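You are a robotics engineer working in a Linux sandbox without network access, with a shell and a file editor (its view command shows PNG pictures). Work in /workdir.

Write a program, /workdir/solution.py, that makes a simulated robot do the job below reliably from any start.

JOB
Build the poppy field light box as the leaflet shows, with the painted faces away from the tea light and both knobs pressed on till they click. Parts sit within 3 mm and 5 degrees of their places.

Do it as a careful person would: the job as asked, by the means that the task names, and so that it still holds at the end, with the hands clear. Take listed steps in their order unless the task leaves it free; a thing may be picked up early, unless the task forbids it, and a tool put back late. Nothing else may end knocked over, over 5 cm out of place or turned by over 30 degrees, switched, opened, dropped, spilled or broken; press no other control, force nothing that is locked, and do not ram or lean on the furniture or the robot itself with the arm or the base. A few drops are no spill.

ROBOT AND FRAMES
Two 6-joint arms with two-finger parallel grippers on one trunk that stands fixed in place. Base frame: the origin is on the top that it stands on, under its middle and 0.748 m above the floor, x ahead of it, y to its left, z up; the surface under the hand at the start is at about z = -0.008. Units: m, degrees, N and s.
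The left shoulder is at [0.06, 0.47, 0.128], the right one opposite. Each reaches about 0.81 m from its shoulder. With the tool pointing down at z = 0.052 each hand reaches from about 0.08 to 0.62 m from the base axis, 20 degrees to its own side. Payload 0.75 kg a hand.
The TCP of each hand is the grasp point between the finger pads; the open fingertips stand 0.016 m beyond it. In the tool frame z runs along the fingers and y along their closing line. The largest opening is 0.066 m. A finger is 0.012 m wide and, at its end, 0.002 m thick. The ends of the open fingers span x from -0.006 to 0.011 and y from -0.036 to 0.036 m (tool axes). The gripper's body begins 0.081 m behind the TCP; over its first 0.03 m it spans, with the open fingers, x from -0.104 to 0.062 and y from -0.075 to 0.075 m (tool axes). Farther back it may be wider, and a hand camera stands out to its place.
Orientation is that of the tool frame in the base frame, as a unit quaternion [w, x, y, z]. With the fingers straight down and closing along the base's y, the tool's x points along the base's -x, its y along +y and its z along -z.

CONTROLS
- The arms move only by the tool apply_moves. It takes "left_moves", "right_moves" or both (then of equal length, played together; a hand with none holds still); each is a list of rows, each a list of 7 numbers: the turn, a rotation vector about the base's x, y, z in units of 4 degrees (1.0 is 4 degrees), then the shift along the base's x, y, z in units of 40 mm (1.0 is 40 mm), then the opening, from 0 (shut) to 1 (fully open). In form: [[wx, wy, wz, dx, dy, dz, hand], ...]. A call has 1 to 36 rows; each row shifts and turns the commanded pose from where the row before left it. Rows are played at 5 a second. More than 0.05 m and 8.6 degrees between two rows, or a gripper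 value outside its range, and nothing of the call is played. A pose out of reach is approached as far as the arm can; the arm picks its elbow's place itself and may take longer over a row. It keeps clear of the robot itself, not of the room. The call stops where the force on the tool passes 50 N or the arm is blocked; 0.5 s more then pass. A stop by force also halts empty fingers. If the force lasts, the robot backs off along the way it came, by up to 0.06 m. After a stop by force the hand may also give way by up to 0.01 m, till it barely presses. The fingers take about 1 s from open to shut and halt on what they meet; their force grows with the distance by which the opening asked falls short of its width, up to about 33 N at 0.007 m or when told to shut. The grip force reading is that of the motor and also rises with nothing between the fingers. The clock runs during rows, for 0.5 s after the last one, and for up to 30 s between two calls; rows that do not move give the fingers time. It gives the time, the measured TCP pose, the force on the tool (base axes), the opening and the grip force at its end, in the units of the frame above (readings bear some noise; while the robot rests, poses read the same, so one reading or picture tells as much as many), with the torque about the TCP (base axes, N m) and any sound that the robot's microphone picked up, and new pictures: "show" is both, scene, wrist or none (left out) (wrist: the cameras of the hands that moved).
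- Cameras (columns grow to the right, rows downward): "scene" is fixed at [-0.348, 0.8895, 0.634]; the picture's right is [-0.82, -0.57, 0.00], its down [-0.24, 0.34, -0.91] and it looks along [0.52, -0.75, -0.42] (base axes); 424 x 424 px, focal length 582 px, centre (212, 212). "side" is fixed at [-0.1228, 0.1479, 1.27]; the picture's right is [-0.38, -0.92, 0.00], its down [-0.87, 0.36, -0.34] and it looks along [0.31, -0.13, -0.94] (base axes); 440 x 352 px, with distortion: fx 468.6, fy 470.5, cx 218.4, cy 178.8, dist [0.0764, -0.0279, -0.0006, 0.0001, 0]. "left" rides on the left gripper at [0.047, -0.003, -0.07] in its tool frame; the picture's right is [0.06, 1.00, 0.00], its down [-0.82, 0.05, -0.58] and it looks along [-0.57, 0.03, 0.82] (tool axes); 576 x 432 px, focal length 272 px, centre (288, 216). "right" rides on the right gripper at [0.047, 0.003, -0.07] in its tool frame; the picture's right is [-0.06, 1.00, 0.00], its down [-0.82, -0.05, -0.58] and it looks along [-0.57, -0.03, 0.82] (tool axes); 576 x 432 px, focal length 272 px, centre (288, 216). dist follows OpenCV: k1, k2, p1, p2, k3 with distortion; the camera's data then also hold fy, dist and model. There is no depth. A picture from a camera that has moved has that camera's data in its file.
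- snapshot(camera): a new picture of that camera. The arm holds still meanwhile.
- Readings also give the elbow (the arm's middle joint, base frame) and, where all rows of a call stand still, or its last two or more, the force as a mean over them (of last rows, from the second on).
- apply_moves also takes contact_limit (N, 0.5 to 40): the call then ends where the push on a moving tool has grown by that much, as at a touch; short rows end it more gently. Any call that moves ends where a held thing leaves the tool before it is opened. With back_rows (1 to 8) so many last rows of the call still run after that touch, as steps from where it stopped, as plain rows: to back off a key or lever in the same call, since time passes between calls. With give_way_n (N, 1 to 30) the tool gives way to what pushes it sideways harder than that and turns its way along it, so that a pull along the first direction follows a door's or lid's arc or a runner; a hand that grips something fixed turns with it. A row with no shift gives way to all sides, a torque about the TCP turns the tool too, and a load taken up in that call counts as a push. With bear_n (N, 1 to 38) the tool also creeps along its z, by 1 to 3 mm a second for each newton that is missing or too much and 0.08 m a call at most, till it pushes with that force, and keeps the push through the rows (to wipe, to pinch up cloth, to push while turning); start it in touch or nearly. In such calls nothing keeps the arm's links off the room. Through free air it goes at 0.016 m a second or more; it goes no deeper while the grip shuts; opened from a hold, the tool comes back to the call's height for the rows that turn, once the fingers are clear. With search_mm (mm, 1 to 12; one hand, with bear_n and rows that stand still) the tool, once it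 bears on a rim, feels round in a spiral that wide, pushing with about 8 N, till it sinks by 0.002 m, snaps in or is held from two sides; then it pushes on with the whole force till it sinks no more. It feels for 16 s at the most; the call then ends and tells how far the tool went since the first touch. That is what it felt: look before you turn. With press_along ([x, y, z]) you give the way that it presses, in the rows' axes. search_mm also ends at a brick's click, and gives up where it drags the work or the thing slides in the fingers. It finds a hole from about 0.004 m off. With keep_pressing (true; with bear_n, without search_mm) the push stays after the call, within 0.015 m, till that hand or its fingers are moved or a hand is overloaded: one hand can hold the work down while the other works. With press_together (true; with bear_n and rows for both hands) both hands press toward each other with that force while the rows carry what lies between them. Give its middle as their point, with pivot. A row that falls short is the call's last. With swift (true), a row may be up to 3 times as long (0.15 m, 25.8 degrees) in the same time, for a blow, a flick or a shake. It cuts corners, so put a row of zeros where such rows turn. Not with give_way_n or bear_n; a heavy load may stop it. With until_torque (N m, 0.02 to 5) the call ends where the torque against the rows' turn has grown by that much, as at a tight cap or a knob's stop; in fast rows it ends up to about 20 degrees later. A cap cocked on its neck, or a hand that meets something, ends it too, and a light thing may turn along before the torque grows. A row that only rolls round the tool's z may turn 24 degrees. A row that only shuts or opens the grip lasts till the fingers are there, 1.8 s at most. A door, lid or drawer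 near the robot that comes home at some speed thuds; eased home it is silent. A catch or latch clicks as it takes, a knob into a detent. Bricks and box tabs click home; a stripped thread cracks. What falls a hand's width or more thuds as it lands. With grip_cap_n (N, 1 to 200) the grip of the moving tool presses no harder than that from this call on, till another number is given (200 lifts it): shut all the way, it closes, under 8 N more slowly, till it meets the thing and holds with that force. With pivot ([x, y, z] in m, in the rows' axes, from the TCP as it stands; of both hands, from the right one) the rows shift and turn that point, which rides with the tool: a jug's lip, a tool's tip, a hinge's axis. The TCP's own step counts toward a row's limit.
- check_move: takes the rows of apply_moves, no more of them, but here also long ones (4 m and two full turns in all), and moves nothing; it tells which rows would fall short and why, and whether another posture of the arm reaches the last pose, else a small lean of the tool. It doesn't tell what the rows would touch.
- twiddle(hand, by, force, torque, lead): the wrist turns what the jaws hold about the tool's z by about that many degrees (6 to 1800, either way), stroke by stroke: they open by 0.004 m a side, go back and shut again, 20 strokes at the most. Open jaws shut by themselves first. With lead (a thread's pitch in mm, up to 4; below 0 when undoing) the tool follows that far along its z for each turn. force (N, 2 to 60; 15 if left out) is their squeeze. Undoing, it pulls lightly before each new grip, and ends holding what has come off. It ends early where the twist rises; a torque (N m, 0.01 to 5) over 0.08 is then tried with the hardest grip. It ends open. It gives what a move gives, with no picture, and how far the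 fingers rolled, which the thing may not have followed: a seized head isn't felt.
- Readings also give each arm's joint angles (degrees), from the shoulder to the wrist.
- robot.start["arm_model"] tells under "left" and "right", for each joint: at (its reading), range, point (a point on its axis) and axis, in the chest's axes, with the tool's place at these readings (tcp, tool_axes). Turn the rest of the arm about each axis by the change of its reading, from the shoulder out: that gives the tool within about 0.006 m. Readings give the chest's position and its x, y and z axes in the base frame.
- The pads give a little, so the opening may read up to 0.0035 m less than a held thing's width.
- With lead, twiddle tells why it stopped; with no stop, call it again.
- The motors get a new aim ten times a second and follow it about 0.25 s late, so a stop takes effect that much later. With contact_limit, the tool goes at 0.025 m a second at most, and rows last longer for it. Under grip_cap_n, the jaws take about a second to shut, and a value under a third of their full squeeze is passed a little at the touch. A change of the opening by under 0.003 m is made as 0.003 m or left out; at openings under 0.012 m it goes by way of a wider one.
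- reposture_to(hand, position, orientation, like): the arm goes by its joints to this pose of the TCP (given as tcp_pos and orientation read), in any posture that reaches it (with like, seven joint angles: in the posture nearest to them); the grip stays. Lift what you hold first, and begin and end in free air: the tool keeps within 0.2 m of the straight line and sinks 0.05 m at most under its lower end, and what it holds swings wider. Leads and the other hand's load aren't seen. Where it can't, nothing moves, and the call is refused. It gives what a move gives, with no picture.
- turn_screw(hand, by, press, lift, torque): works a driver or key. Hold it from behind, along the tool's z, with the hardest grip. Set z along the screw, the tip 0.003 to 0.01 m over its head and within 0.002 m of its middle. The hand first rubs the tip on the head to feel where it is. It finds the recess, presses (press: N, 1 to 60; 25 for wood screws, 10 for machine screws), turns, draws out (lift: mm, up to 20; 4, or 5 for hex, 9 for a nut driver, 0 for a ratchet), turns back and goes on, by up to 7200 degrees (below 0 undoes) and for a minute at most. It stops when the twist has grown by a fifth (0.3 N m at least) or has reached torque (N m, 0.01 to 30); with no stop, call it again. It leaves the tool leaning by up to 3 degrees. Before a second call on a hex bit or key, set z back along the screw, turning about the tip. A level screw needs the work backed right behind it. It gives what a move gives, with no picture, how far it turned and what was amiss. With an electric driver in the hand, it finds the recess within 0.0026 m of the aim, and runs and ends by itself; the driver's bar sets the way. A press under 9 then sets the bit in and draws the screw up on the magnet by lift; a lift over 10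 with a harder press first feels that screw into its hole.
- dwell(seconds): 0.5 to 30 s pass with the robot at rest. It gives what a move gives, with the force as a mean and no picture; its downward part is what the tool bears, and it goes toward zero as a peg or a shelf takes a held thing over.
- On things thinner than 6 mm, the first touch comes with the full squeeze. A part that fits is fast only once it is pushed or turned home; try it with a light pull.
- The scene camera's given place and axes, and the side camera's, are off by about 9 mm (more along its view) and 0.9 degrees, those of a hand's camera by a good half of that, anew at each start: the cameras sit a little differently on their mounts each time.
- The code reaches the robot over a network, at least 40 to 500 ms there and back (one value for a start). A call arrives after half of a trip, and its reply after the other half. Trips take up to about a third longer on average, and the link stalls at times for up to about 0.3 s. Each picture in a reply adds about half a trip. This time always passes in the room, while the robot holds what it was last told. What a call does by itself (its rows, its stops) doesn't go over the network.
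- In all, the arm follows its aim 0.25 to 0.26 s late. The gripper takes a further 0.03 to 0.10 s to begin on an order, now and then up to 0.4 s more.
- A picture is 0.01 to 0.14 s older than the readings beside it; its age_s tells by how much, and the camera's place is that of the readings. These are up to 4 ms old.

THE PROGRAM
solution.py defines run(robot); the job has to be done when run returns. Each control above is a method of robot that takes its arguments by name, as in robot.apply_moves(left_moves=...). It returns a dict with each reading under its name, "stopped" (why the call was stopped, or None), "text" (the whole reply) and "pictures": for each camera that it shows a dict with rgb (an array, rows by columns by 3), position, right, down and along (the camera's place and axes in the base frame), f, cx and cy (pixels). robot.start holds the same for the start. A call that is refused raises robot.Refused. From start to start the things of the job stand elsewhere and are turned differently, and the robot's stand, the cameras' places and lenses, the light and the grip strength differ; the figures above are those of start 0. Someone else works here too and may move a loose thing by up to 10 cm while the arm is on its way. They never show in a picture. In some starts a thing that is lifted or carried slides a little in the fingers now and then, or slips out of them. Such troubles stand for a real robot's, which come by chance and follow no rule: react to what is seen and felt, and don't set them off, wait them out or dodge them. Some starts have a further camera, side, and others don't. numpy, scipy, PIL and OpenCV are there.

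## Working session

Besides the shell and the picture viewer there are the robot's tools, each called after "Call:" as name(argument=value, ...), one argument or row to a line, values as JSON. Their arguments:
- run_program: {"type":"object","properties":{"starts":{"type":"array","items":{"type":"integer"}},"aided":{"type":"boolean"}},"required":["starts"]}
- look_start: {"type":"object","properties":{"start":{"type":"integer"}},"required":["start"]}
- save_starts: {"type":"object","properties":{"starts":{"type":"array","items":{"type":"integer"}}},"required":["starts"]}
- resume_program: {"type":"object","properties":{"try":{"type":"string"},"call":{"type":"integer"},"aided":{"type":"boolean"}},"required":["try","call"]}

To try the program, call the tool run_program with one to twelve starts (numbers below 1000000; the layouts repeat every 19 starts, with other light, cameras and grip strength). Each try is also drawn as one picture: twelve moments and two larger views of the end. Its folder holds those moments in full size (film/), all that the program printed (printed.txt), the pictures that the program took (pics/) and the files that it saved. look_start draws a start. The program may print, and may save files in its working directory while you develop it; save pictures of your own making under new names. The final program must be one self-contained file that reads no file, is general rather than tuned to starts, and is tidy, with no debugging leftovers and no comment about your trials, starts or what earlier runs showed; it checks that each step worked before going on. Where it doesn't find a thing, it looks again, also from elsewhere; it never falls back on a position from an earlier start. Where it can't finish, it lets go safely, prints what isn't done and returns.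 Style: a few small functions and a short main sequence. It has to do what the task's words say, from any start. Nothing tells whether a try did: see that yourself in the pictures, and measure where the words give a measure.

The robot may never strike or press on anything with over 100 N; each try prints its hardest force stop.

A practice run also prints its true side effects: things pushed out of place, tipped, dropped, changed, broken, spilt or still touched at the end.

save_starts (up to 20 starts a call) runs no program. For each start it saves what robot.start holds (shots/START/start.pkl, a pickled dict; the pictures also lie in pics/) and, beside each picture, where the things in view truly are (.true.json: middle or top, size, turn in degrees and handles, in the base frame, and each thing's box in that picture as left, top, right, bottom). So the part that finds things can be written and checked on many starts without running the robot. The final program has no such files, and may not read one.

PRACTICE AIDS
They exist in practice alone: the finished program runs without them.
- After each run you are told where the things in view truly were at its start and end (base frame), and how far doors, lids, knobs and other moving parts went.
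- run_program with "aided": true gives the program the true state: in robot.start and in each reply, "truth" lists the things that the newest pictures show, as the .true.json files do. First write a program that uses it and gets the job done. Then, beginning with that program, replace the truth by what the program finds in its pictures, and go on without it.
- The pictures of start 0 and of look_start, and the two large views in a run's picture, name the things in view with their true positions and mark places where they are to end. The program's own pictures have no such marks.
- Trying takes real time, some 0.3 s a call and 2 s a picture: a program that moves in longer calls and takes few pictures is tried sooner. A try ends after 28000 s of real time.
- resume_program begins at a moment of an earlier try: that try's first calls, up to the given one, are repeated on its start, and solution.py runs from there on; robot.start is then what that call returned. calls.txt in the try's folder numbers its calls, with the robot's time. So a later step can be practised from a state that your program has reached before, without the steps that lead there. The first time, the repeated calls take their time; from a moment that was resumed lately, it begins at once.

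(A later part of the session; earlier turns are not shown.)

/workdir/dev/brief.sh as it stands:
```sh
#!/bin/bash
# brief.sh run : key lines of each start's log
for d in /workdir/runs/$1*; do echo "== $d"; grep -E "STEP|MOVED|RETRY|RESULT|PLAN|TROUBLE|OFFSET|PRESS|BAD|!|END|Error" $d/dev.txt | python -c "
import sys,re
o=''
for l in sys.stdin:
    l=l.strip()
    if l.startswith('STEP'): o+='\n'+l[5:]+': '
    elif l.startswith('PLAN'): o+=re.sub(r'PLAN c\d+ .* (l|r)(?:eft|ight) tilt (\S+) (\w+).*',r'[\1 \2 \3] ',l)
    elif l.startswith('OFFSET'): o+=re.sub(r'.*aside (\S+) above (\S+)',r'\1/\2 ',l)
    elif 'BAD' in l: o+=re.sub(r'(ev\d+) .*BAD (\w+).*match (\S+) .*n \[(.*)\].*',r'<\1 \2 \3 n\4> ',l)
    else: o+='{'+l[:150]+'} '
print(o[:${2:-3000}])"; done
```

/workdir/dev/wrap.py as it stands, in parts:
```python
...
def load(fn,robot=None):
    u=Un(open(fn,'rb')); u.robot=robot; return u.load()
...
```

Call:
run_program(
  starts=[0,1,2,3,4,5],
  aided=true,
)

```text
start 0: the program ran to its end; ended at 958 s after 402 calls; force stops 0; side effects: none; picture: runs/018_start0/film.png
truly, at the start (base frame, m): grooved base middle [0.262, 0.016, 0.055], turned -85.0 degrees; green grass panel middle [0.294, 0.231, 0.048], turned -85.0 degrees; red poppy panel middle [0.186, 0.221, 0.048], turned -85.0 degrees; yellow wheat panel middle [0.33, 0.234, 0.048], turned -85.0 degrees; purple hill panel middle [0.258, 0.227, 0.048], turned -85.0 degrees; blue sky panel middle [0.222, 0.224, 0.048], turned -85.0 degrees; side wall middle [0.358, -0.13, 0.042], turned -88.0 degrees; side wall middle [0.36, -0.182, 0.042], turned -88.0 degrees; case roof middle [0.225, -0.217, 0.01], turned -88.0 degrees; electric tea light middle [0.389, -0.266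, 0.016], turned -88.0 degrees; dark wooden knob middle [0.353, -0.217, 0.007], turned 97.0 degrees; dark wooden knob middle [0.33, -0.295, 0.01], turned -88.0 degrees; light box leaflet middle [0.532, 0.031, 0.124], turned -89.0 degrees; cut-out board middle [0.258, 0.227, 0.001], turned -85.0 degrees; case parts board middle [0.293, -0.215, 0.0], turned -88.0 degrees; yellow t-shirt middle [0.343, 0.463, 0.014], its own corners (two of the hem, then the upper outer ends) [[0.317, 0.414, -0.007], [0.285, 0.474, -0.007], [0.312, 0.51, -0.007], [0.414, 0.387, -0.007]], the middle of its top edge [0.334, 0.491, 0.022], 29% lying open
truly, at the end (base frame, m): grooved base middle [0.264, 0.007, 0.055], turned -84.0 degrees; green grass panel middle [0.199, 0.001, 0.05], turned -84.0 degrees; red poppy panel middle [0.219, 0.003, 0.05], turned -84.0 degrees; yellow wheat panel middle [0.239, 0.005, 0.05], turned -84.0 degrees; blue sky panel middle [0.279, 0.009, 0.05], turned -84.0 degrees; side wall middle [0.232, 0.084, 0.056], turned -84.0 degrees; side wall middle [0.247, -0.076, 0.056], turned -84.0 degrees; case roof middle [0.24, 0.004, 0.113], turned -84.0 degrees; electric tea light middle [0.317, 0.013, 0.018], turned 167.0 degrees; dark wooden knob middle [0.247, -0.075, 0.12], turned -48.0 degrees; dark wooden knob middle [0.231, 0.084, 0.12], turned -130.0 degrees; cut-out board middle [0.258, 0.227, 0.001], turned -85.0 degrees; case parts board middle [0.301, -0.211, 0.0], turned -88.0 degrees; napkin middle [0.397, -0.422, 0.019], its own corners [[0.41, -0.343, -0.006], [0.497, -0.468, -0.001], [0.366, -0.526, -0.008], [0.265, -0.382, -0.008]], 31% lying open; yellow t-shirt middle [0.343, 0.463, 0.014], its own corners (two of the hem, then the upper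 outer ends) [[0.317, 0.414, -0.007], [0.285, 0.474, -0.007], [0.312, 0.51, -0.007], [0.414, 0.387, -0.007]], the middle of its top edge [0.334, 0.491, 0.022], 29% lying open; light box leaflet middle [0.532, 0.031, 0.124], turned -89.0 degrees
RESULT te1.8 bl0.4 pu0.5 ye0.6 re0.7 gr0.9 si1.3 si1.0 ro9.0 kn0.2 kn0.5  clicks 2
calls 402 pics 110 sim 957 real 1012 cpu 51

start 1: the program ran to its end; ended at 1077 s after 472 calls; force stops 0; side effects: none; picture: runs/018_start1/film.png
truly, at the start (base frame, m): grooved base middle [0.19, 0.002, 0.053], turned -97.0 degrees; green grass panel middle [0.317, 0.211, 0.046], turned -97.0 degrees; red poppy panel middle [0.21, 0.224, 0.046], turned -97.0 degrees; yellow wheat panel middle [0.353, 0.206, 0.046], turned -97.0 degrees; purple hill panel middle [0.281, 0.215, 0.046], turned -97.0 degrees; blue sky panel middle [0.246, 0.22, 0.046], turned -97.0 degrees; side wall middle [0.316, -0.166, 0.04], turned -97.0 degrees; side wall middle [0.31, -0.218, 0.04], turned -97.0 degrees; case roof middle [0.171, -0.232, 0.009], turned -97.0 degrees; electric tea light middle [0.326, -0.306, 0.015], turned -97.0 degrees; dark wooden knob middle [0.251, -0.263, 0.006], turned 105.0 degrees; dark wooden knob middle [0.263, -0.325, 0.009], turned -97.0 degrees; case parts board middle [0.239, -0.24, -0.002], turned -97.0 degrees; light box leaflet middle [0.513, -0.006, 0.123], turned -97.0 degrees; napkin middle [0.309, -0.461, 0.018], its own corners [[0.335, -0.384, -0.008], [0.401, -0.522, -0.002], [0.263, -0.558, -0.01], [0.184, -0.4, -0.009]], 31% lying open; cut-out board middle [0.281, 0.215, -0.001], turned -97.0 degrees
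truly, at the end (base frame, m): grooved base middle [0.189, 0.001, 0.053], turned -97.0 degrees; green grass panel middle [0.125, 0.01, 0.048], turned -97.0 degrees; red poppy panel middle [0.145, 0.007, 0.048], turned -97.0 degrees; blue sky panel middle [0.204, 0.0, 0.048], turned -97.0 degrees; side wall middle [0.175, 0.084, 0.054], turned 84.0 degrees; side wall middle [0.155, -0.075, 0.054], turned 83.0 degrees; case roof middle [0.165, 0.004, 0.111], turned -97.0 degrees; electric tea light middle [0.243, -0.005, 0.017], turned -155.0 degrees; dark wooden knob middle [0.155, -0.075, 0.119], turned -79.0 degrees; dark wooden knob middle [0.174, 0.084, 0.119], turned 87.0 degrees; cut-out board middle [0.281, 0.215, -0.001], turned -97.0 degrees; case parts board middle [0.239, -0.24, -0.002], turned -97.0 degrees; napkin middle [0.309, -0.461, 0.018], its own corners [[0.335, -0.384, -0.008], [0.401, -0.522, -0.002], [0.263, -0.558, -0.01], [0.184, -0.4, -0.009]], 31% lying open; yellow t-shirt middle [0.392, 0.422, 0.012], its own corners (two of the hem, then the upper outer ends) [[0.36, 0.378, -0.008], [0.337, 0.442, -0.008], [0.369, 0.473, -0.009], [0.45, 0.336, -0.009]], the middle of its top edge [0.388, 0.452, 0.02], 29% lying open; light box leaflet middle [0.513, -0.006, 0.123], turned -97.0 degrees
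RESULT te1.0 bl0.8 pu0.6 ye1.3 re0.8 gr1.2 si1.2 si0.7 ro9.0 kn1.1 kn1.2  clicks 2
calls 472 pics 123 sim 1077 real 1174 cpu 65

start 2: the program ran to its end; ended at 1072 s after 478 calls; force stops 0; side effects: none; picture: runs/018_start2/film.png
truly, at the start (base frame, m): grooved base middle [0.262, -0.038, 0.061], turned 0.0 degrees; green grass panel middle [0.356, 0.171, 0.054], turned -98.0 degrees; red poppy panel middle [0.249, 0.186, 0.054], turned -98.0 degrees; yellow wheat panel middle [0.392, 0.166, 0.054], turned -98.0 degrees; purple hill panel middle [0.321, 0.176, 0.054], turned -98.0 degrees; blue sky panel middle [0.285, 0.181, 0.054], turned -98.0 degrees; side wall middle [0.365, -0.19, 0.048], turned -96.0 degrees; side wall middle [0.359, -0.242, 0.048], turned -96.0 degrees; case roof middle [0.22, -0.256, 0.016], turned -96.0 degrees; electric tea light middle [0.358, -0.299, 0.022], turned -61.0 degrees; dark wooden knob middle [0.305, -0.311, 0.013], turned -173.0 degrees; dark wooden knob middle [0.312, -0.349, 0.016], turned -96.0 degrees; cut-out board middle [0.321, 0.176, 0.007], turned -98.0 degrees; light box leaflet middle [0.56, -0.046, 0.13], turned -95.0 degrees; case parts board middle [0.288, -0.264, 0.006], turned -96.0 degrees; yellow t-shirt middle [0.437, 0.399, 0.02], its own corners (two of the hem, then the upper outer ends) [[0.405, 0.355, -0.001], [0.381, 0.418, -0.001], [0.414, 0.45, -0.001], [0.496, 0.313, -0.001]], the middle of its top edge [0.433, 0.428, 0.028], 29% lying open
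truly, at the end (base frame, m): grooved base middle [0.262, -0.038, 0.061], turned 0.0 degrees; green grass panel middle [0.262, -0.103, 0.056], turned 0.0 degrees; red poppy panel middle [0.263, -0.08, 0.056], turned 0.0 degrees; yellow wheat panel middle [0.262, -0.066, 0.056], turned 0.0 degrees; purple hill panel middle [0.263, -0.043, 0.056], turned 0.0 degrees; blue sky panel middle [0.262, -0.023, 0.056], turned 0.0 degrees; side wall middle [0.343, -0.062, 0.062], turned 0.0 degrees; side wall middle [0.183, -0.063, 0.062], turned 1.0 degrees; case roof middle [0.262, -0.063, 0.119], turned 0.0 degrees; electric tea light middle [0.261, 0.016, 0.024], turned -42.0 degrees; dark wooden knob middle [0.182, -0.064, 0.126], turned -43.0 degrees; dark wooden knob middle [0.342, -0.062, 0.126], turned 27.0 degrees; case parts board middle [0.288, -0.264, 0.006], turned -96.0 degrees; cut-out board middle [0.321, 0.175, 0.007], turned -98.0 degrees; yellow t-shirt middle [0.437, 0.399, 0.02], its own corners (two of the hem, then the upper outer ends) [[0.405, 0.355, -0.001], [0.381, 0.418, -0.001], [0.414, 0.45, -0.001], [0.496, 0.313, -0.001]], the middle of its top edge [0.433, 0.428, 0.028], 29% lying open; napkin middle [0.36, -0.485, 0.025], its own corners [[0.384, -0.408, 0.0], [0.451, -0.545, 0.005], [0.314, -0.582, -0.002], [0.234, -0.425, -0.002]], 31% lying open
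RESULT te1.9 bl0.0 pu1.0 ye3.0/3 re3.2/4 gr0.0 si1.4 si1.0 ro9.0 kn1.0 kn1.0  clicks 2
calls 478 pics 123 sim 1071 real 1117 cpu 58

start 3: the program ran to its end; ended at 416 s after 123 calls; force stops 0; side effects: none; picture: runs/018_start3/film.png
truly, at the start (base frame, m): grooved base middle [0.181, -0.006, 0.061], turned 169.0 degrees; green grass panel middle [0.282, 0.203, 0.054], turned -89.0 degrees; red poppy panel middle [0.174, 0.201, 0.054], turned -89.0 degrees; yellow wheat panel middle [0.318, 0.204, 0.054], turned -89.0 degrees; purple hill panel middle [0.246, 0.203, 0.054], turned -89.0 degrees; blue sky panel middle [0.21, 0.202, 0.054], turned -89.0 degrees; side wall middle [0.342, -0.165, 0.048], turned -89.0 degrees; side wall middle [0.343, -0.217, 0.048], turned -89.0 degrees; case roof middle [0.208, -0.25, 0.016], turned -89.0 degrees; electric tea light middle [0.371, -0.302, 0.022], turned -89.0 degrees; dark wooden knob middle [0.311, -0.276, 0.016], turned -89.0 degrees; dark wooden knob middle [0.312, -0.33, 0.016], turned -89.0 degrees; cut-out board middle [0.246, 0.203, 0.007], turned -89.0 degrees; case parts board middle [0.276, -0.249, 0.006], turned -89.0 degrees; light box leaflet middle [0.52, -0.053, 0.131], turned -89.0 degrees; napkin middle [0.377, -0.458, 0.025], its own corners [[0.391, -0.379, 0.0], [0.476, -0.505, 0.005], [0.344, -0.561, -0.002], [0.245, -0.416, -0.001]], 31% lying open
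truly, at the end (base frame, m): grooved base middle [0.181, -0.006, 0.061], turned 169.0 degrees; green grass panel middle [0.282, 0.203, 0.054], turned -89.0 degrees; red poppy panel middle [0.174, 0.201, 0.054], turned -89.0 degrees; yellow wheat panel middle [0.318, 0.204, 0.054], turned -89.0 degrees; purple hill panel middle [0.246, 0.203, 0.054], turned -89.0 degrees; blue sky panel middle [0.21, 0.202, 0.054], turned -89.0 degrees; side wall middle [0.342, -0.165, 0.048], turned -89.0 degrees; side wall middle [0.343, -0.217, 0.048], turned -89.0 degrees; case roof middle [0.208, -0.25, 0.016], turned -89.0 degrees; electric tea light middle [0.371, -0.302, 0.022], turned -89.0 degrees; dark wooden knob middle [0.311, -0.276, 0.016], turned -89.0 degrees; dark wooden knob middle [0.312, -0.33, 0.016], turned -89.0 degrees; case parts board middle [0.276, -0.249, 0.006], turned -89.0 degrees; cut-out board middle [0.246, 0.203, 0.007], turned -89.0 degrees; yellow t-shirt middle [0.336, 0.428, 0.02], its own corners (two of the hem, then the upper outer ends) [[0.309, 0.38, -0.001], [0.278, 0.439, 0.0], [0.306, 0.475, -0.001], [0.405, 0.35, -0.001]], the middle of its top edge [0.328, 0.457, 0.028], 29% lying open; napkin middle [0.377, -0.458, 0.025], its own corners [[0.391, -0.379, 0.0], [0.476, -0.505, 0.005], [0.344, -0.561, -0.002], [0.245, -0.416, -0.001]], 31% lying open

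  File "/workdir/dev/prog.py", line 1069, in survey
    raise Trouble('the base, the boards and the leaflet were not all found')
prog.Trouble: the base, the boards and the leaflet were not all found

RESULT te314.9 pa? pa? pa? pa? pa? si185.9 si308.0 ro285.4 kn303.8 kn386.8  clicks 0
calls 123 pics 50 sim 415 real 327 cpu 47

start 4: the program ran to its end; ended at 1014 s after 449 calls; force stops 0; side effects: none; picture: runs/018_start4/film.png
truly, at the start (base frame, m): grooved base middle [0.184, 0.004, 0.055], turned -167.0 degrees; green grass panel middle [0.294, 0.211, 0.048], turned -95.0 degrees; red poppy panel middle [0.186, 0.22, 0.048], turned -95.0 degrees; yellow wheat panel middle [0.33, 0.208, 0.048], turned -95.0 degrees; purple hill panel middle [0.258, 0.214, 0.048], turned -95.0 degrees; blue sky panel middle [0.222, 0.217, 0.048], turned -95.0 degrees; side wall middle [0.31, -0.164, 0.042], turned -95.0 degrees; side wall middle [0.306, -0.216, 0.042], turned -95.0 degrees; case roof middle [0.168, -0.235, 0.01], turned -95.0 degrees; electric tea light middle [0.338, -0.289, 0.016], turned 30.0 degrees; dark wooden knob middle [0.266, -0.289, 0.007], turned 160.0 degrees; dark wooden knob middle [0.26, -0.25, 0.007], turned 112.0 degrees; light box leaflet middle [0.499, -0.025, 0.124], turned -95.0 degrees; cut-out board middle [0.258, 0.214, 0.001], turned -95.0 degrees; case parts board middle [0.236, -0.24, 0.0], turned -95.0 degrees; yellow t-shirt middle [0.366, 0.426, 0.014], its own corners (two of the hem, then the upper outer ends) [[0.335, 0.381, -0.007], [0.31, 0.444, -0.007], [0.341, 0.476, -0.007], [0.427, 0.342, -0.007]], the middle of its top edge [0.361, 0.456, 0.022], 29% lying open
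truly, at the end (base frame, m): grooved base middle [0.184, 0.004, 0.055], turned -167.0 degrees; green grass panel middle [0.168, 0.068, 0.05], turned -167.0 degrees; red poppy panel middle [0.173, 0.048, 0.05], turned -167.0 degrees; yellow wheat panel middle [0.178, 0.029, 0.05], turned -167.0 degrees; purple hill panel middle [0.183, 0.009, 0.05], turned -167.0 degrees; blue sky panel middle [0.188, -0.01, 0.05], turned -167.0 degrees; side wall middle [0.255, 0.047, 0.056], turned 13.0 degrees; side wall middle [0.1, 0.011, 0.056], turned -168.0 degrees; case roof middle [0.178, 0.029, 0.113], turned 13.0 degrees; electric tea light middle [0.195, -0.048, 0.018], turned 144.0 degrees; dark wooden knob middle [0.256, 0.047, 0.12], turned -44.0 degrees; dark wooden knob middle [0.1, 0.01, 0.12], turned -31.0 degrees; case parts board middle [0.242, -0.236, 0.0], turned -93.0 degrees; cut-out board middle [0.258, 0.214, 0.001], turned -95.0 degrees; yellow t-shirt middle [0.366, 0.426, 0.014], its own corners (two of the hem, then the upper outer ends) [[0.335, 0.381, -0.007], [0.31, 0.444, -0.007], [0.341, 0.476, -0.007], [0.427, 0.342, -0.007]], the middle of its top edge [0.361, 0.456, 0.022], 29% lying open; napkin middle [0.314, -0.459, 0.019], its own corners [[0.337, -0.381, -0.006], [0.407, -0.516, -0.001], [0.271, -0.558, -0.008], [0.187, -0.403, -0.007]], 31% lying open
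RESULT te2.1 bl0.9 pu0.2 ye0.7 re0.9 gr1.5 si1.5 si0.8 ro9.0 kn0.7 kn0.6  clicks 2
calls 449 pics 118 sim 1014 real 1113 cpu 51

start 5: the program ran to its end; ended at 1327 s after 593 calls; force stops 0; side effects: none; picture: runs/018_start5/film.png
truly, at the start (base frame, m): grooved base middle [0.315, 0.007, 0.057], turned 88.0 degrees; green grass panel middle [0.317, 0.227, 0.05], turned -90.0 degrees; red poppy panel middle [0.209, 0.228, 0.05], turned -90.0 degrees; yellow wheat panel middle [0.353, 0.227, 0.05], turned -90.0 degrees; purple hill panel middle [0.281, 0.227, 0.05], turned -90.0 degrees; blue sky panel middle [0.245, 0.228, 0.05], turned -90.0 degrees; side wall middle [0.367, -0.143, 0.045], turned -90.0 degrees; side wall middle [0.367, -0.195, 0.045], turned -90.0 degrees; case roof middle [0.231, -0.224, 0.013], turned -90.0 degrees; electric tea light middle [0.393, -0.28, 0.019], turned -90.0 degrees; dark wooden knob middle [0.333, -0.253, 0.013], turned -90.0 degrees; dark wooden knob middle [0.333, -0.307, 0.013], turned -90.0 degrees; case parts board middle [0.299, -0.225, 0.002], turned -90.0 degrees; cut-out board middle [0.281, 0.227, 0.003], turned -90.0 degrees; light box leaflet middle [0.547, -0.005, 0.127], turned -90.0 degrees; napkin middle [0.395, -0.436, 0.022], its own corners [[0.411, -0.357, -0.003], [0.492, -0.486, 0.002], [0.359, -0.538, -0.005], [0.264, -0.39, -0.005]], 31% lying open
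truly, at the end (base frame, m): grooved base middle [0.315, 0.006, 0.057], turned 88.0 degrees; blue sky panel middle [0.3, 0.007, 0.052], turned 88.0 degrees; side wall middle [0.342, 0.085, 0.059], turned 88.0 degrees; side wall middle [0.338, -0.074, 0.059], turned 88.0 degrees; case roof middle [0.34, 0.005, 0.116], turned 88.0 degrees; electric tea light middle [0.262, 0.008, 0.021], turned 37.0 degrees; dark wooden knob middle [0.343, 0.085, 0.123], turned 57.0 degrees; dark wooden knob middle [0.338, -0.075, 0.123], turned -60.0 degrees; cut-out board middle [0.281, 0.227, 0.003], turned -90.0 degrees; case parts board middle [0.299, -0.225, 0.002], turned -90.0 degrees; napkin middle [0.395, -0.436, 0.022], its own corners [[0.411, -0.357, -0.003], [0.492, -0.486, 0.002], [0.359, -0.538, -0.005], [0.264, -0.39, -0.005]], 31% lying open; yellow t-shirt middle [0.376, 0.45, 0.017], its own corners (two of the hem, then the upper outer ends) [[0.348, 0.403, -0.004], [0.318, 0.463, -0.004], [0.347, 0.498, -0.005], [0.443, 0.371, -0.005]], the middle of its top edge [0.368, 0.479, 0.024], 29% lying open; light box leaflet middle [0.547, -0.005, 0.127], turned -90.0 degrees
RESULT te1.2 bl0.5 pu1.3 ye1.3 re1.2 gr1.3 si1.1 si1.4 ro10.0 kn1.0 kn1.3  clicks 2
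calls 593 pics 150 sim 1326 real 1414 cpu 66
```

```bash
cd /workdir && dev/brief.sh 018 2200; awk 'NR%8==0' dev/mon.txt | head -8
```

```text
== /workdir/runs/018_start0
<ev017 parts 0.35 n52> 
0 c41 tea light: [r 10/10 base] {MOVED c52 dark wooden kn [4. 1. 0.] at [ 357. -216.    7.] yaw 32.0 tilt 81} 0.8/0.2 {MOVED c63 electric tea l [-73. 287.   2.] at [316.  21.  18.] yaw 167.0 tilt 0} 0.8/-0.4 
1 c64 blue panel: [l 0/0 base] {MOVED c90 grooved base [ 1. -2.  0.] at [263.  14.  55.] yaw -85.0 tilt 0} {MOVED c90 electric tea l [ 0. -2.  0.] at [316.  19.  18.] yaw 167.0 tilt 0} 0.8/0.4 {MOVED c94 blue sky panel [  56. -208.    2.] at [278.  16.  50.] yaw -85.0 tilt 0} 0.8/0.4 
2 c95 purple panel: [l 0/0 base] {RETRY} {MOVED c127 grooved base [ 0. -2.  0.] at [263.  12.  55.] yaw -85.0 tilt 0} {MOVED c127 blue sky panel [ 0. -2.  0.] at [278.  14.  50.] yaw -85.0 tilt 0} {MOVED c127 electric tea l [ 0. -2.  0.] at [316.  17.  18.] yaw 167.0 tilt 0} 1.5/0.9 {MOVED c131 purple hill pa [   0. -215.    2.] at [258.  12.  50.] yaw -85.0 tilt 0} 1.2/0.4 
3 c132 yellow panel: [l 0/0 base] 0.7/0.3 {MOVED c157 yellow wheat p [ -92. -225.    2.] at [238.   9.  50.] yaw -85.0 tilt 0} 0.3/0.3 
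4 c158 red panel: [l 10/10 base] {MOVED c182 grooved base [ 0. -3.  0.] at [263.   9.  55.] yaw -85.0 tilt 0} {MOVED c182 yellow wheat p [ 0. -2.  0.] at [238.   7.  50.] yaw -85.0 tilt 0} {MOVED c182 purple hill pa [ 0. -2.  0.] at [258.  10.  50.] yaw -85.0 tilt 0} {MOVED c182 blue sky panel [ 0. -3.  0.] at [278.  11.  50.] yaw -85.0 tilt 0} {MOVED c182 electric tea l [ 0. -2.  0.] at [316.  15.  18.] yaw 167.0 tilt 0} 6.6/12.4 {RETRY} 0.5/-0.0 {MOVED c200 red poppy pane [  34. -215.    2.] at [220.   6.  50.] yaw -85.0 tilt 1} 1.6/0.8 
5 c201 green panel: [l 0/0 base] {MOVED c206 red poppy pane [-2.  0.  0.] at [218.   6.  50.] yaw -85.0 tilt 1} {MOVED c225 red poppy pane [ 1. -2.  0.] at [219.   4.  50.] yaw -84.0 tilt 0} {MOVED c225 purple hill pa [ 0. -2.  0.] at [258.   8.  50.] yaw -84.0 tilt 0} 0.8/0.4 {MOVED c229 green grass pa [ -96. -229.    2.] at [198.   2.  50.] yaw -84.0 tilt 1} 0.4/0.3 
6 c230 side wall: [r 0/0 table] 0.6/0.8 [l 0/0 base] {MOVED c255 side wall [-215.  100.   -6.] at [143. -30.  36.] yaw 0.0 tilt 0} 0.2/0.4 0.9/0.3 1.0/0.0 {MOVED c281 grooved base [ 1. -5.  0.] at [264.   4.  55.] yaw -84.0 tilt 0} {MOVED c281 green
== /workdir/runs/018_start1
<ev020 leaflet 0.59 n20> <ev023 leaflet 0.60 n18> <ev026 leaflet 0.57 n23> 
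0 c52 tea light: [r 0/0 base] {MOVED c64 dark wooden kn [ 3.  1. -1.] at [ 254. -262.    5.] yaw 39.0 tilt 81} 0.1/-0.0 {MOVED c75 electric tea l [-82. 302.   2.] at [244.  -4.  17.] yaw -154.0 tilt 0} 0.9/-0.5 
1 c76 blue panel: [l 0/0 base] 0.3/0.7 {MOVED c102 blue sky panel [ -41. -220.    2.] at [205.   0.  48.] yaw -97.0 tilt 0} 0.1/0.5 
2 c103 purple panel: [l 0/0 base] {RETRY} 4.2/-3.0 {RETRY} {RETRY} {RETRY} 6.5/11.1 {RETRY} {TROUBLE 167 the purple panel does not go in} [l 1/0 base] 1.5/2.4 {MOVED c188 purple hill pa [ -96. -213.    2.] at [185.   2.  48.] yaw -96.0 tilt 0} 0.7/-0.4 
3 c189 yellow panel: [l 0/0 base] 0.7/1.5 {MOVED c218 yellow wheat p [-188. -201.    2.] at [165.   5.  48.] yaw -97.0 tilt 0} 0.4/-0.1 
4 c219 red panel: [l 0/0 base] 0.6/2.1 {MOVED c243 red poppy pane [ -65. -216.    2.] at [145.   8.  48.] yaw -97.0 tilt 0} 0.6/0.4 
5 c244 green panel: [l 0/0 base] 0.9/0.5 {MOVED c269 green grass pa [-192. -201.    2.] at [125.  10.  48.] yaw -97.0 tilt 0} 0.7/0.1 
6 c270 side wall: [r 10/10 table] 1.7/0.6 [l 10/10 base] {MOVED c296 side wall [ -1. 178.  -6.] at [315.  12.  34.] yaw 0.0 tilt 0} {RETRY} 0.4/-0.6 0.6/-0.3 0.3/0.6 {MOVED c335 side wall [-140.   73.   20.] at [175.  85.  54.] yaw 84.0 tilt 0} 2.1/1.1 
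7 c336 side wall: [r 0/0 base] 1.1/0.3 0.6/2.0 0.3/0.8 {MOVED c367 side wall [ -20. -159.    0.] at [155. -74.  54.] yaw 83.0 tilt 0} 2.1/0.6 
8 c368 roof: [r 0/0 base] {RETRY} 0.1/1.4 0.7/0.8 {MOVED c406 case roof [ -6. 236. 102.] at [165.   4. 111.] yaw -96.0 tilt 0} 1.0/0.9 
9 c407 knob: [r 10/10 base] 0.3/0.8 {! 431 ['heard: snap']} {PRESS 2 True} {MOVED c436 dark wooden kn [-77. 347. 113.] at [174.  84. 119.] yaw 88.0 tilt 0} 0.5/0.9 
10 c437 knob: [r 23/60 base] 0.5/-0.0 {! 461 ['heard: snap']} {PRESS 2 True} {MOVED c466 dark wooden kn [ -19. -159.    0.] at [155. -75. 119.] yaw -79.0 tilt 0} 0.4/1.0 {END} {RESULT te1.0 bl0.8 pu0.6 ye1.3 re0.8 gr1.2 si1.2 si0.7 ro9.0 kn1.1 kn1.2  clicks 2} 
== /workdir/runs/018_start2
<ev010 base 0.61 n112> <ev011 base 0.39 n112> <ev027 base 0.63 n70> 
0 c65 tea light: [r 0/0 base] {MOVED c78 dark wooden kn [ 0. -4.  0.] at [ 305. -315.   13.] yaw -107.0 tilt 81} 0.9/0.5 {MOVED c91 electric tea l [-97. 315.   2.] at [261.  16.  24.] yaw -42.0 tilt 0} 0.9/-0.5 
1 c92 blue panel: [l 20/20 base] {RETRY} 1.4/1.1 {MOVED c131 blue sky panel [ -23. -204.    2.] at [262. -23.  56.] yaw 0.0 tilt 0} 0.3/0.3 
2 c132 purple panel: [l 10/10 base] 1.0/1.0 {MOVED c162 purple hill pa [ -58. -219.    2.] at [263. -43.  56.] yaw 0.0 tilt 0} 0.3/0.2 
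3 c163 yellow panel: [l 20/20 base] 1.4/1.6 {MOVED c195 yellow wheat p [-130. -229.    2.] at [262. -63.  56.] yaw 0.0 tilt 0} 0.8/0.4 
4 c196 red panel: [r 30/30 base] 0.3/0.8 {MOVED c229 red poppy pane [  14. -270.    2.] at [263. -84.  56.] yaw 0.0 tilt 0} 0.5/0.3 
5 c230 green panel: [r 40/40 base] {RETRY} 1.1/0.5 {MOVED c270 green grass pa [ -94. -275.    2.] at [ 262. -104.   56.] yaw 0.0 tilt 0} {MOVED c270 red poppy pane [0. 4. 0.] at [263. -80.  56.] yaw 0.0 tilt 4} 0.6/0.4 
6 c271 side wall: [r 10/10 base] {RETRY} 0.4/1.5 0.2/1.3 1.0/0.1 {MOVED c317 yellow wheat p [ 0. -3.  0.] at [262. -66.  56.] yaw 1.0 tilt 3} {MOVED c317 side wall [-22. 128.  14.] at [343. -62.  62.] yaw 0.0 tilt 0} 0.3/0.2 
7 c318 side wall: [r 0/0 base] 0.9/-0.1 0.6/0.4 0.2/-0.2 {MOVED c352 side wall [-160.   -2.    0.] at [183. -64.  62.] yaw 1.0 tilt 0} 0.4/0.4 
8 c353 roof: [r 10/10 base] 1.7/0.6 1.2/0.4 {MOVED c382 case roof [ 42. 193. 103.] at [262. -63. 119.] yaw 0.0 tilt 0} 0.8/0.5 
9 c383 knob: [r 10/10 base] {RETRY} {RETRY} {RETRY} 0.3/1.2 {! 432 ['heard: snap']} {PRESS 2 True} {MOVED c437 dark wooden kn [ 38. 248. 113.] at [343. -63. 126.] yaw 27.0 tilt 0} 0.4/0.6 
10 c438 knob: [r 33/50 base] 0.5/6.5 {RETRY} 1.1/0.2 {! 468 ['heard: snap']} {PRESS 1 True} {MOVED c473 dark wooden kn [-161.   -1.    0.] at [182. -64. 126.] yaw -43.0 tilt 0} 0.7/0.4 {END} {RESULT te1.9 bl0.0 pu1.0 ye3.0/3 re3.2/4 gr0.0 si1.4 si1.0 ro9.0 kn1.0 kn1.0  clicks 2} 
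== /workdir/runs/018_start3
{! 1 ['head pan, tilt: [-3.8, 61.5]']} {! 2 ['head pan, tilt: [-3.8, 61.5]']} {! 3 ['head pan, tilt: [-3.8, 61.5]']} {! 4 ['head pan, tilt: [-3.8, 61.5]']} {! 5 ['head pan, tilt: [-3.8, 61.5]']} {! 7 ['head pan, tilt: [-3.8, 61.5]']} {! 9 ['head pan, tilt: [-3.8, 61.5]']} {! 10 ['head pan, tilt: [-3.8, 61.5]']} {! 12 ['head pan, tilt: [-3.8, 61.5]']} <ev005 parts 0.70 n0> {! 14 ['head pan, tilt: [-3.8, 61.5]']} {! 16 ['head pan, tilt: [-3.8, 61.5]']} {! 17 ['head pan, tilt: [-3.8, 61.5]']} <ev008 parts 0.62 n170> <ev009 parts 0.69 n170> {! 19 ['head pan, tilt: [-3.8, 61.5]']} {! 21 ['head pan, tilt: [-3.8, 61.5]']} {! 23 ['head pan, tilt: [-3.8, 61.5]']} {! 25 ['head pan, tilt: [-3.8, 61.5]']} {! 26 ['head pan, tilt: [-3.8, 61.5]']} {! 28 ['head pan, tilt: [-3.8, 61.5]']} {! 30 ['head pan, tilt: [-3.8, 61.5]']} {! 32 ['head pan, tilt: [-3.8, 61.5]']} {! 33 ['head pan, tilt: [-3.8, 61.5]']} <ev020 parts 0.65 n149> <ev021 parts 0.66 n149> {! 35 ['head pan, tilt: [-3.8, 61.5]']} {! 37 ['head pan, tilt: [-3.8, 61.5]']} {! 39 ['head pan, tilt: [-3.8, 61.5]']} {! 40 ['head pan, tilt: [-3.8, 61.5]']} {! 42 ['head pan, tilt: [-3.8, 61.5]']} {! 44 ['head pan, tilt: [-3.8, 61.5]']} {! 45 ['head pan, tilt: [-3.8, 61.5]']} <ev029 base 0.52 n508> {! 47 ['head pan, tilt: [-3.8, 61.5]']} {! 49 ['head pan, tilt: [-3.8, 61.5]']} {! 51 ['head pan, tilt: [-3.8, 61.5]']} {! 52 ['head pan, tilt: [-3.8, 61.5]']} {! 54 ['head pan, tilt: [-3.8, 61.5]']} {! 55 ['head pan, tilt: [-3.8, 61.5]']} {! 57 ['head pan, tilt: [-3.8, 61.5]']} <ev037 parts 0.71 n203> {! 59 ['head pan, tilt: [-3.8, 61.5]']} <ev039 parts 0.62 n79> {! 61 ['head pan, tilt: [-3.8, 61.5]']} <ev041 parts 0.62 n93> {! 63 ['head pan, tilt: [-3.8, 61.5]']} {! 65 ['head pan, tilt: [-3.8, 61.5]']} {! 67 ['head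 pan, tilt: [-3.8, 61.5]']} {! 68 ['head pan, tilt: [-3.8, 61.5]']} {! 70 ['head pan, tilt: [-3.8, 61.5]']} {! 71 ['head pan, tilt: [-3.8, 61.5]']} <ev049 parts 0.59 n96> <ev050 parts 0.00 n96> {! 73 ['head pan, tilt: [-3.8, 61.5]']} {! 75 ['head pan, tilt: [-3.8, 61.5]']} {! 77 ['head pan, tilt: [-3.8, 61.5]']} {! 78 ['head pan, tilt: [-3.8, 61.5]']} {! 80 ['head pan, tilt: [-3.8, 61.5]']} {! 81 ['head pan, tilt: [-3.8,
== /workdir/runs/018_start4
<ev019 parts 0.64 n58> <ev030 tea 0.00 n0> 
0 c44 tea light: [r 0/0 base] {MOVED c54 dark wooden kn [-2. -3.  0.] at [ 264. -292.    7.] yaw -134.0 tilt 81} {MOVED c54 dark wooden kn [3. 1. 0.] at [ 263. -249.    7.] yaw 46.0 tilt 81} 0.5/0.6 {MOVED c65 electric tea l [-143.  241.    2.] at [195. -48.  18.] yaw 144.0 tilt 0} 0.6/-0.6 
1 c66 blue panel: [l 10/10 base] {RETRY} 0.4/-0.0 {MOVED c101 blue sky panel [ -35. -227.    2.] at [187. -10.  50.] yaw -167.0 tilt 0} 0.5/0.4 
2 c102 purple panel: [l 0/0 base] {RETRY} {RETRY} 8.0/12.0 {RETRY} 7.1/12.4 {RETRY} 7.2/17.8 {RETRY} {TROUBLE 164 the purple panel does not go in} [l 3/0 base] 0.7/0.3 {MOVED c186 purple hill pa [ -76. -205.    2.] at [182.   9.  50.] yaw -167.0 tilt 0} 1.4/0.4 
3 c187 yellow panel: [l 0/0 base] 1.7/0.3 {MOVED c217 yellow wheat p [-152. -180.    2.] at [178.  28.  50.] yaw -167.0 tilt 0} 0.8/0.4 
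4 c218 red panel: [l 10/10 base] 0.7/1.7 {MOVED c249 red poppy pane [ -13. -173.    2.] at [173.  47.  50.] yaw -167.0 tilt 1} 1.5/2.7 0.5/2.2 
5 c255 green panel: [l 0/0 base] 0.3/0.2 {MOVED c284 green grass pa [-126. -144.    2.] at [168.  67.  50.] yaw -167.0 tilt 1} 0.8/0.7 
6 c285 side wall: [r 20/20 base] 0.3/2.3 1.0/0.8 0.5/-0.0 {MOVED c315 side wall [-55. 211.  14.] at [255.  47.  56.] yaw 13.0 tilt 0} 0.5/0.5 
7 c316 side wall: [r 30/30 base] 1.2/0.3 1.1/-0.5 1.2/1.1 {MOVED c347 side wall [-155.  -36.    0.] at [100.  11.  56.] yaw -168.0 tilt 0} 1.2/0.6 
8 c348 roof: [r 0/0 base] 1.2/1.4 0.2/-0.2 {MOVED c378 case roof [ 10. 264. 103.] at [178.  29. 113.] yaw 13.0 tilt 0} 0.3/0.4 
9 c379 knob: [r 43/40 base] 0.7/0.2 {! 405 ['heard: snap']} {PRESS 2 True} {MOVED c410 dark wooden kn [ -7. 296. 113.] at [256.  47. 120.] yaw -44.0 tilt 0} 0.2/0.5 
10 c411 knob: [r 33/50 base] {MOVED c423 case parts boa [6. 4. 0.] at [ 242. -236.    0.] yaw -93.0 tilt 0} {RETRY} 0.2/0.7 {! 439 ['heard: snap']} {PRESS 2 True} {MOVED c444 dark wooden kn [-156.  -37.    0.] at [100.  10. 120.] yaw -31.0 tilt 0} 0.3/0.7 {END} {RESULT te2.1 bl0.9 pu0.2 ye0.7 re0.9 gr1.5 si1.5 si0.8 ro9.0 kn0.7 kn0.6  clicks 2} 
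== /workdir/runs/018_start5
<ev011 parts 0.61 n182> <ev012 parts 0.64 n182> 
0 c66 tea light: [r 0/0 base] 1.0/0.0 {MOVED c93 electric tea l [-131.  289.    2.] at [262.   9.  21.] yaw 37.0 tilt 0} 0.5/-0.5 
1 c94 blue panel: [l 10/10 base] {RETRY} 13.0/13.3 {RETRY} {RETRY} {RETRY} {RETRY} {TROUBLE 154 the blue panel does not go in} [l 13/10 base] {RETRY} 0.3/2.9 {MOVED c185 blue sky panel [  55. -220.    2.] at [300.   8.  52.] yaw 88.0 tilt 0} 0.5/0.1 
2 c186 purple panel: [l 10/10 base] {RETRY} 2.0/1.0 {MOVED c225 purple hill pa [  39. -221.    2.] at [320.   6.  52.] yaw 88.0 tilt 0} 0.7/0.4 
3 c226 yellow panel: [l 10/10 base] <ev125 yellow 0.65 n78> 8.7/13.0 {RETRY} {RETRY} {RETRY} {RETRY} 0.8/0.7 {MOVED c294 yellow wheat p [ -13. -222.    2.] at [340.   5.  52.] yaw 88.0 tilt 0} 0.8/0.1 
4 c295 red panel: [l 20/20 base] 3.7/13.0 {RETRY} 0.5/0.2 {MOVED c339 red poppy pane [ 151. -223.    2.] at [360.   5.  52.] yaw 88.0 tilt 0} 0.5/0.3 
5 c340 green panel: [l 10/10 base] {MOVED c365 red poppy pane [3. 1. 0.] at [363.   6.  52.] yaw 88.0 tilt 4} 2.6/10.6 {RETRY} 0.5/2.2 {MOVED c381 green grass pa [  63. -222.    2.] at [380.   5.  52.] yaw 88.0 tilt 1} {MOVED c381 red poppy pane [-6.  0.  0.] at [357.   6.  52.] yaw 88.0 tilt 4} 0.3/0.3 
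6 c382 side wall: [r 0/0 table] 2.2/0.0 [l 0/0 base] {MOVED c409 side wall [-196.  156.   -6.] at [171.  13.  39.] yaw 0.0 tilt 0} 0.7/-0.2 0.6/-1.6 0.6/-0.6 {MOVED c441 grooved base [ 0. -2.  0.] at [315.   5.  57.] yaw 88.0 tilt 0} {MOVED c441 green grass pa [ 0. -2.  0.] at [380.   3.  52.] yaw 88.0 tilt 0} {MOVED c441 red poppy pane [ 0. -2.  0.] at [357.   4.  52.] yaw 88.0 tilt 4} {MOVED c441 purple hill pa [ 0. -2.  0.] at [320.   4.  52.] yaw 88.0 tilt 0} {MOVED c441 blue sky panel [ 0. -2.  0.] at [300.   6.  52.] yaw 88.0 tilt 0} {MOVED c441 side wall [171.  71.  20.] at [342.  84.  59.] yaw 88.0 tilt 0} {MOVED c441 electric tea l [ 0. -2.  0.] at [262.   7.  21.] yaw 37.0 tilt 0} 0.9/0.3 
7 c442 side wall: [r 10/10 base] 1.0/-0.4 1.0/0.4 0.5/1.2 {MOVED c475 green grass pa [0. 2. 0.] at [380.   5.  52.] yaw 88.0 tilt 0} {MOVED c475 red poppy pane [4. 1. 0.] at [361.   5.  52.] yaw 88.0 tilt 0} {MOVED c475 side wall [-29.  69.  14.] at [338. 
awk: fatal: cannot open file `dev/mon.txt' for reading: No such file or directory
```

View /workdir/runs/018_start2/film.png

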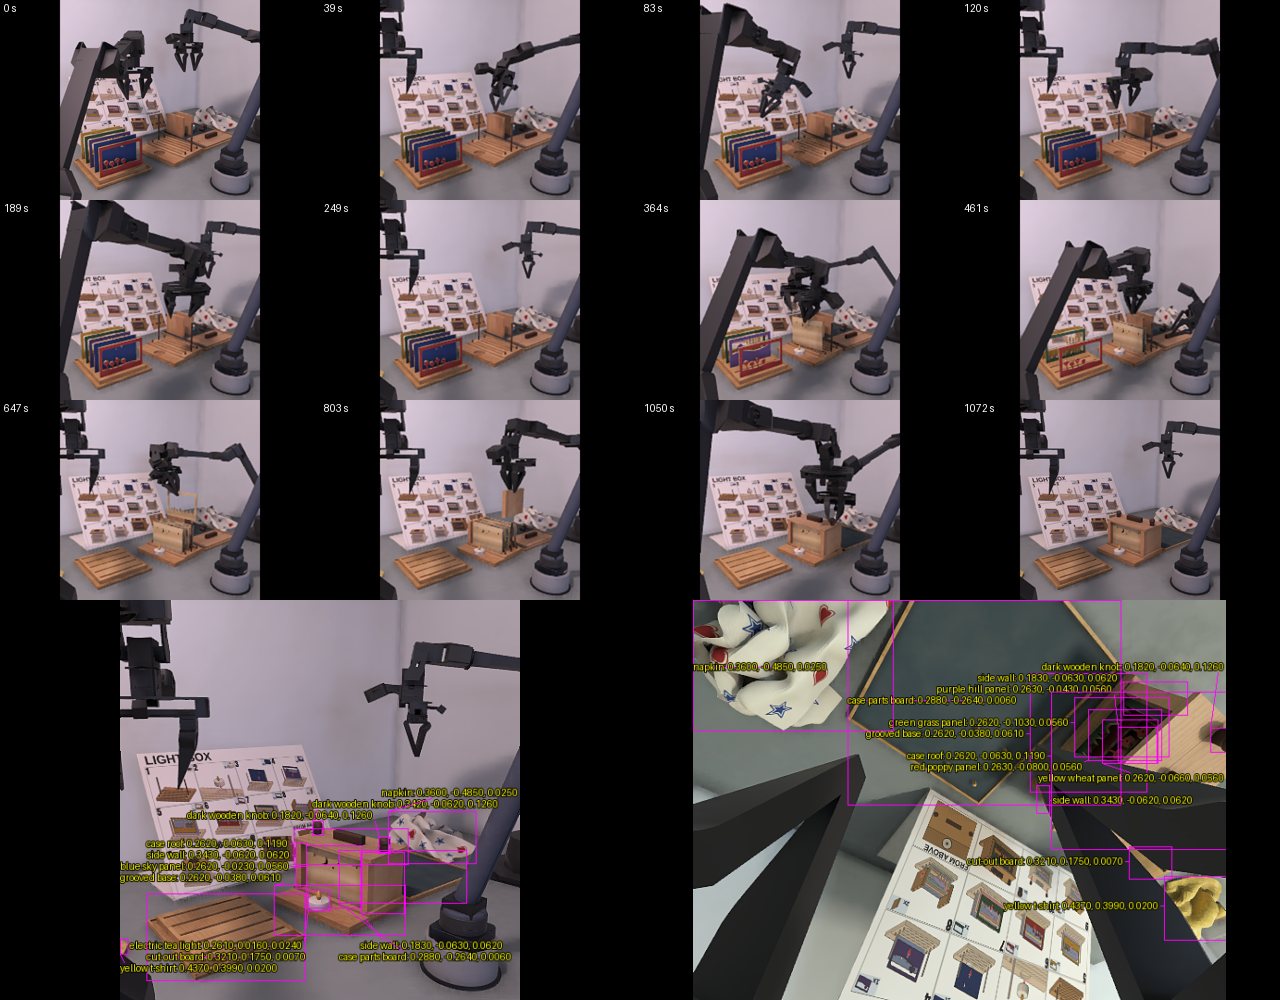

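```bash
cd /workdir/dev && cat > brief.py <<'EOF'
import sys,re,glob
for d in sorted(glob.glob('/workdir/runs/'+sys.argv[1]+'*')):
    o=''; cur=''
    for l in open(d+'/dev.txt'):
        l=l.strip()
        if 'head pan' in l and l.count("'")==2: continue
        if l.startswith('STEP'): p=l.split(); o+=f'| {p[1]}{p[3][:2]}@{p[2][1:]} '; cur=p[3]
        elif l.startswith('PLAN'): m=re.match(r'PLAN c\d+ .* (l|r)(?:eft|ight) tilt (\S+) (\w+).*',l); o+=m[1]+m[2].split('/')[1]+('' if m[3]=='base' else '>'+m[3])+' '
        elif l.startswith('OFFSET'):
            m=re.match(r'.*aside (\S+) above (\S+)',l)
            if max(map(float,m.groups()))>2.3: o+=f'{m[1]}/{m[2]} '
        elif 'BAD' in l: o+=re.sub(r'ev(\d+) .*BAD (\w+).*match (\S+) .*n \[(.*)\].*',r'<\1 \2 \3 n\4> ',l)
        elif l.startswith('RETRY'): o+='R '
        elif l.startswith('PRESS'): o+='P'+l[6:9]+' '
        elif l.startswith('MOVED'):
            m=re.match(r'MOVED c(\d+) (.*?) \[(.*?)\] at.*tilt (\d+)',l); v=[float(x) for x in m[3].split()]; n=sum(x*x for x in v)**.5; t=int(m[4])
            pan=any(k in m[2] for k in('blue','purple','yellow w','red','green'))
            if pan and t>1: o+=f'{{LEAN {m[2][:2]}{t}}} '
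            elif n>5 and not pan and not(cur and cur in m[2].replace(' kn',' knob')) or t>10 and 'kn' not in m[2]: o+=f'{{c{m[1]} {m[2][:8]} {n:.0f}mm'+(f' t{t}' if t>5 else '')+'} '
        elif l.startswith('TROUBLE'): o+='{'+l[8:60]+'} '
        elif l.startswith('!') and 'heard: snap' not in l: o+='{'+l[:120]+'} '
        elif re.match('RESULT|END|.*Error',l): o+=l[:110]+' '
    print('==',d.split('start')[1],o[:int(sys.argv[2]) if len(sys.argv)>2 else 1500])
EOF
echo 'python /workdir/dev/brief.py "$@"' > brief.sh; grep -E "ev0" ../runs/018_start3/dev.txt | cut -c1-125 | head -32; cat ev.py; ls ../runs/018_start3/pics | head -5; python - <<'EOF'
import pickle
for n in range(19):
    s=pickle.load(open(f'/workdir/shots/{n}/start.pkl','rb')); print(n,list(s['pictures']),[k for k in s if 'head' in k], s['pictures']['left']['rgb'].shape, round(s['pictures']['left']['f']),end=' | ')
EOF
```

```text
  ev001 c6 r G36 ok  base [176.1  -9.    0. ] yaw 171.3 tilt 0.0 match 0.84 on table n [444] S1 3.4s
  ev002 c8 r  ok  base [181.1  -3.8   0. ] yaw 170.2 tilt 0.0 match 0.79 on table n [395] S1 0.1s
  ev003 c11 r  ok  base [183.   -5.4   0. ] yaw 169.8 tilt 0.0 match 0.85 on table n [453] S6 0.1s
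  ev004 c13 r  ok  base [182.8  -5.3   0. ] yaw 169.8 tilt 0.0 match 0.83 on table n [204] S2 0.1s
  ev005 c13 r G4 BAD parts board [ 0. -0. -0.] yaw 0.0 tilt 0.0 match 0.70 on None n [0] S2 0.2s
  ev006 c15 r  ok  base [183.1  -5.4   0. ] yaw 169.7 tilt 0.0 match 0.95 on table n [242] S1 0.1s
  ev007 c15 r G4 ok  parts board [ 280.1 -247.5   -0. ] yaw -88.3 tilt 0.0 match 0.86 on table n [192] S4 0.3s
  ev008 c18 r  BAD parts board [ 280.1 -247.5   -0. ] yaw -88.3 tilt 0.0 match 0.62 on table n [170] S2 0.1s
  ev009 c18 r G20 BAD parts board [ 280.1 -247.5   -0. ] yaw -88.3 tilt 0.0 match 0.69 on table n [170] S4 1.1s
  ev010 c18 r  ok  base [183.8  -6.    0. ] yaw 169.4 tilt 0.0 match 0.72 on table n [509] S2 0.1s
  ev011 c20 r  ok  parts board [ 280.4 -248.1    0. ] yaw -88.4 tilt 0.0 match 0.85 on table n [151] S1 0.1s
  ev012 c20 r  ok  base [184.6  -6.2   0. ] yaw 169.3 tilt 0.0 match 0.82 on table n [256] S1 0.1s
  ev013 c22 r G36 ok  base [182.4 -12.1   0. ] yaw 169.5 tilt 0.0 match 0.84 on table n [486] S8 3.5s
  ev014 c24 r  ok  base [189.1  -4.4   0. ] yaw 168.2 tilt 0.0 match 0.84 on table n [387] S2 0.1s
  ev015 c27 r  ok  base [191.1  -5.4   0. ] yaw 168.9 tilt 0.0 match 0.78 on table n [406] S4 0.1s
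  ev016 c29 r  ok  base [189.9  -5.8  -0. ] yaw 168.9 tilt 0.0 match 0.87 on table n [122] S1 0.1s
  ev017 c29 r G4 ok  parts board [ 285.  -248.3   -0. ] yaw -88.0 tilt 0.0 match 0.73 on table n [161] S14 0.3s
  ev018 c31 r  ok  parts board [ 283.  -249.3   -0. ] yaw -88.1 tilt 0.0 match 0.77 on table n [155] S9 0.1s
  ev019 c31 r  ok  base [187.5  -4.3   0. ] yaw 169.1 tilt 0.0 match 0.90 on table n [199] S7 0.0s
  ev020 c34 r  BAD parts board [ 284.7 -250.6   -0. ] yaw -88.7 tilt 0.0 match 0.65 on table n [149] S2 0.1s
  ev021 c34 r G30 BAD parts board [ 284.7 -250.6   -0. ] yaw -88.7 tilt 0.0 match 0.66 on table n [149] S5 1.3s
  ev022 c34 r  ok  base [188.1  -4.5   0. ] yaw 169.1 tilt 0.0 match 0.83 on table n [104] S1 0.0s
  ev023 c36 r G36 ok  base [176.1  -7.9   0. ] yaw 171.2 tilt 0.0 match 0.82 on table n [461] S1 3.1s
  ev024 c38 r  ok  base [181.5  -5.   -0. ] yaw 169.8 tilt 0.0 match 0.78 on table n [379] S1 0.1s
  ev025 c41 r  ok  base [184.4  -4.9  -0. ] yaw 169.9 tilt 0.0 match 0.84 on table n [386] S4 0.1s
  ev026 c43 r  ok  base [185.   -4.9  -0. ] yaw 169.5 tilt 0.0 match 0.86 on table n [181] S1 0.1s
  ev027 c43 r G4 ok  parts board [ 285.6 -249.8    0. ] yaw -89.1 tilt 0.0 match 0.88 on table n [194] S4 0.3s
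  ev028 c46 r  ok  parts board [ 285.5 -248.6    0. ] yaw -89.0 tilt 0.0 match 0.78 on table n [194] S3 0.1s
  ev029 c46 r  BAD base [191.7  -5.7  -0. ] yaw 168.8 tilt 0.0 match 0.52 on table n [508] S3 0.1s
  ev030 c46 r G20 ok  base [197.3  -3.7   0. ] yaw 168.3 tilt 0.0 match 0.78 on table n [507] S21 1.1s
  ev031 c48 r  ok  parts board [ 289.5 -251.3    0. ] yaw -89.8 tilt 0.0 match 0.77 on table n [135] S4 0.1s
  ev032 c48 r  ok  base [203.   -7.2   0. ] yaw 167.5 tilt 0.0 match 0.79 on table n [361] S23 0.1s
"""ev.py run:ev ... : refit and show"""
from wrap import *
from dbg import *
import glob
ims=[]; half=90; refit=True; sc=2; gamma=.7; allb=False
for a in sys.argv[1:]:
    if a[0]=='-':
        if a=='-n': refit=False
        elif a=='-a': allb=True
        elif a[1]=='s': sc=float(a[2:])
        else: half=int(a[1:])
        continue
    r,es=a.split(':')
    for e in es.split(','):
        body,views,guesses,aa,k=load(glob.glob(f'/workdir/runs/*{r}/ev{int(e):03d}.pkl')[0])
        if refit:
            locate(body,views,guesses,0.05)
        print(r,e,say(body,body.parent))
        for v in views: ims.append(overlay(v,None if allb else [body],sc,(body,half) if half else None,gamma))
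montage(ims,'m.png',min(len(ims),max(1,int(1500//ims[0].shape[1]))))
000_left.json
000_left.png
000_right.json
000_right.png
000_scene.json
0 ['scene', 'right', 'left', 'side'] [] (432, 576, 3) 272 | 1 ['scene', 'right', 'left', 'side'] [] (432, 576, 3) 272 | 2 ['scene', 'right', 'left', 'side'] [] (432, 576, 3) 272 | 3 ['scene', 'right', 'left', 'side'] ['head pan, tilt'] (432, 576, 3) 272 | 4 ['scene', 'right', 'left', 'side'] [] (432, 576, 3) 272 | 5 ['scene', 'right', 'left', 'side'] [] (432, 576, 3) 272 | 6 ['scene', 'right', 'left', 'side'] [] (432, 576, 3) 272 | 7 ['scene', 'right', 'left', 'side'] [] (432, 576, 3) 272 | 8 ['scene', 'right', 'left', 'side'] [] (432, 576, 3) 272 | 9 ['scene', 'right', 'left', 'side'] [] (432, 576, 3) 272 | 10 ['scene', 'right', 'left', 'side'] [] (432, 576, 3) 272 | 11 ['scene', 'right', 'left', 'side'] [] (432, 576, 3) 272 | 12 ['scene', 'right', 'left', 'side'] [] (432, 576, 3) 272 | 13 ['scene', 'right', 'left', 'side'] [] (432, 576, 3) 272 | 14 ['scene', 'right', 'left', 'side'] [] (432, 576, 3) 272 | 15 ['scene', 'right', 'left', 'side'] [] (432, 576, 3) 272 | 16 ['scene', 'right', 'left', 'side'] [] (432, 576, 3) 272 | 17 ['scene', 'right', 'left', 'side'] [] (432, 576, 3) 272 | 18 ['scene', 'right', 'left', 'side'] [] (432, 576, 3) 272 | 
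```

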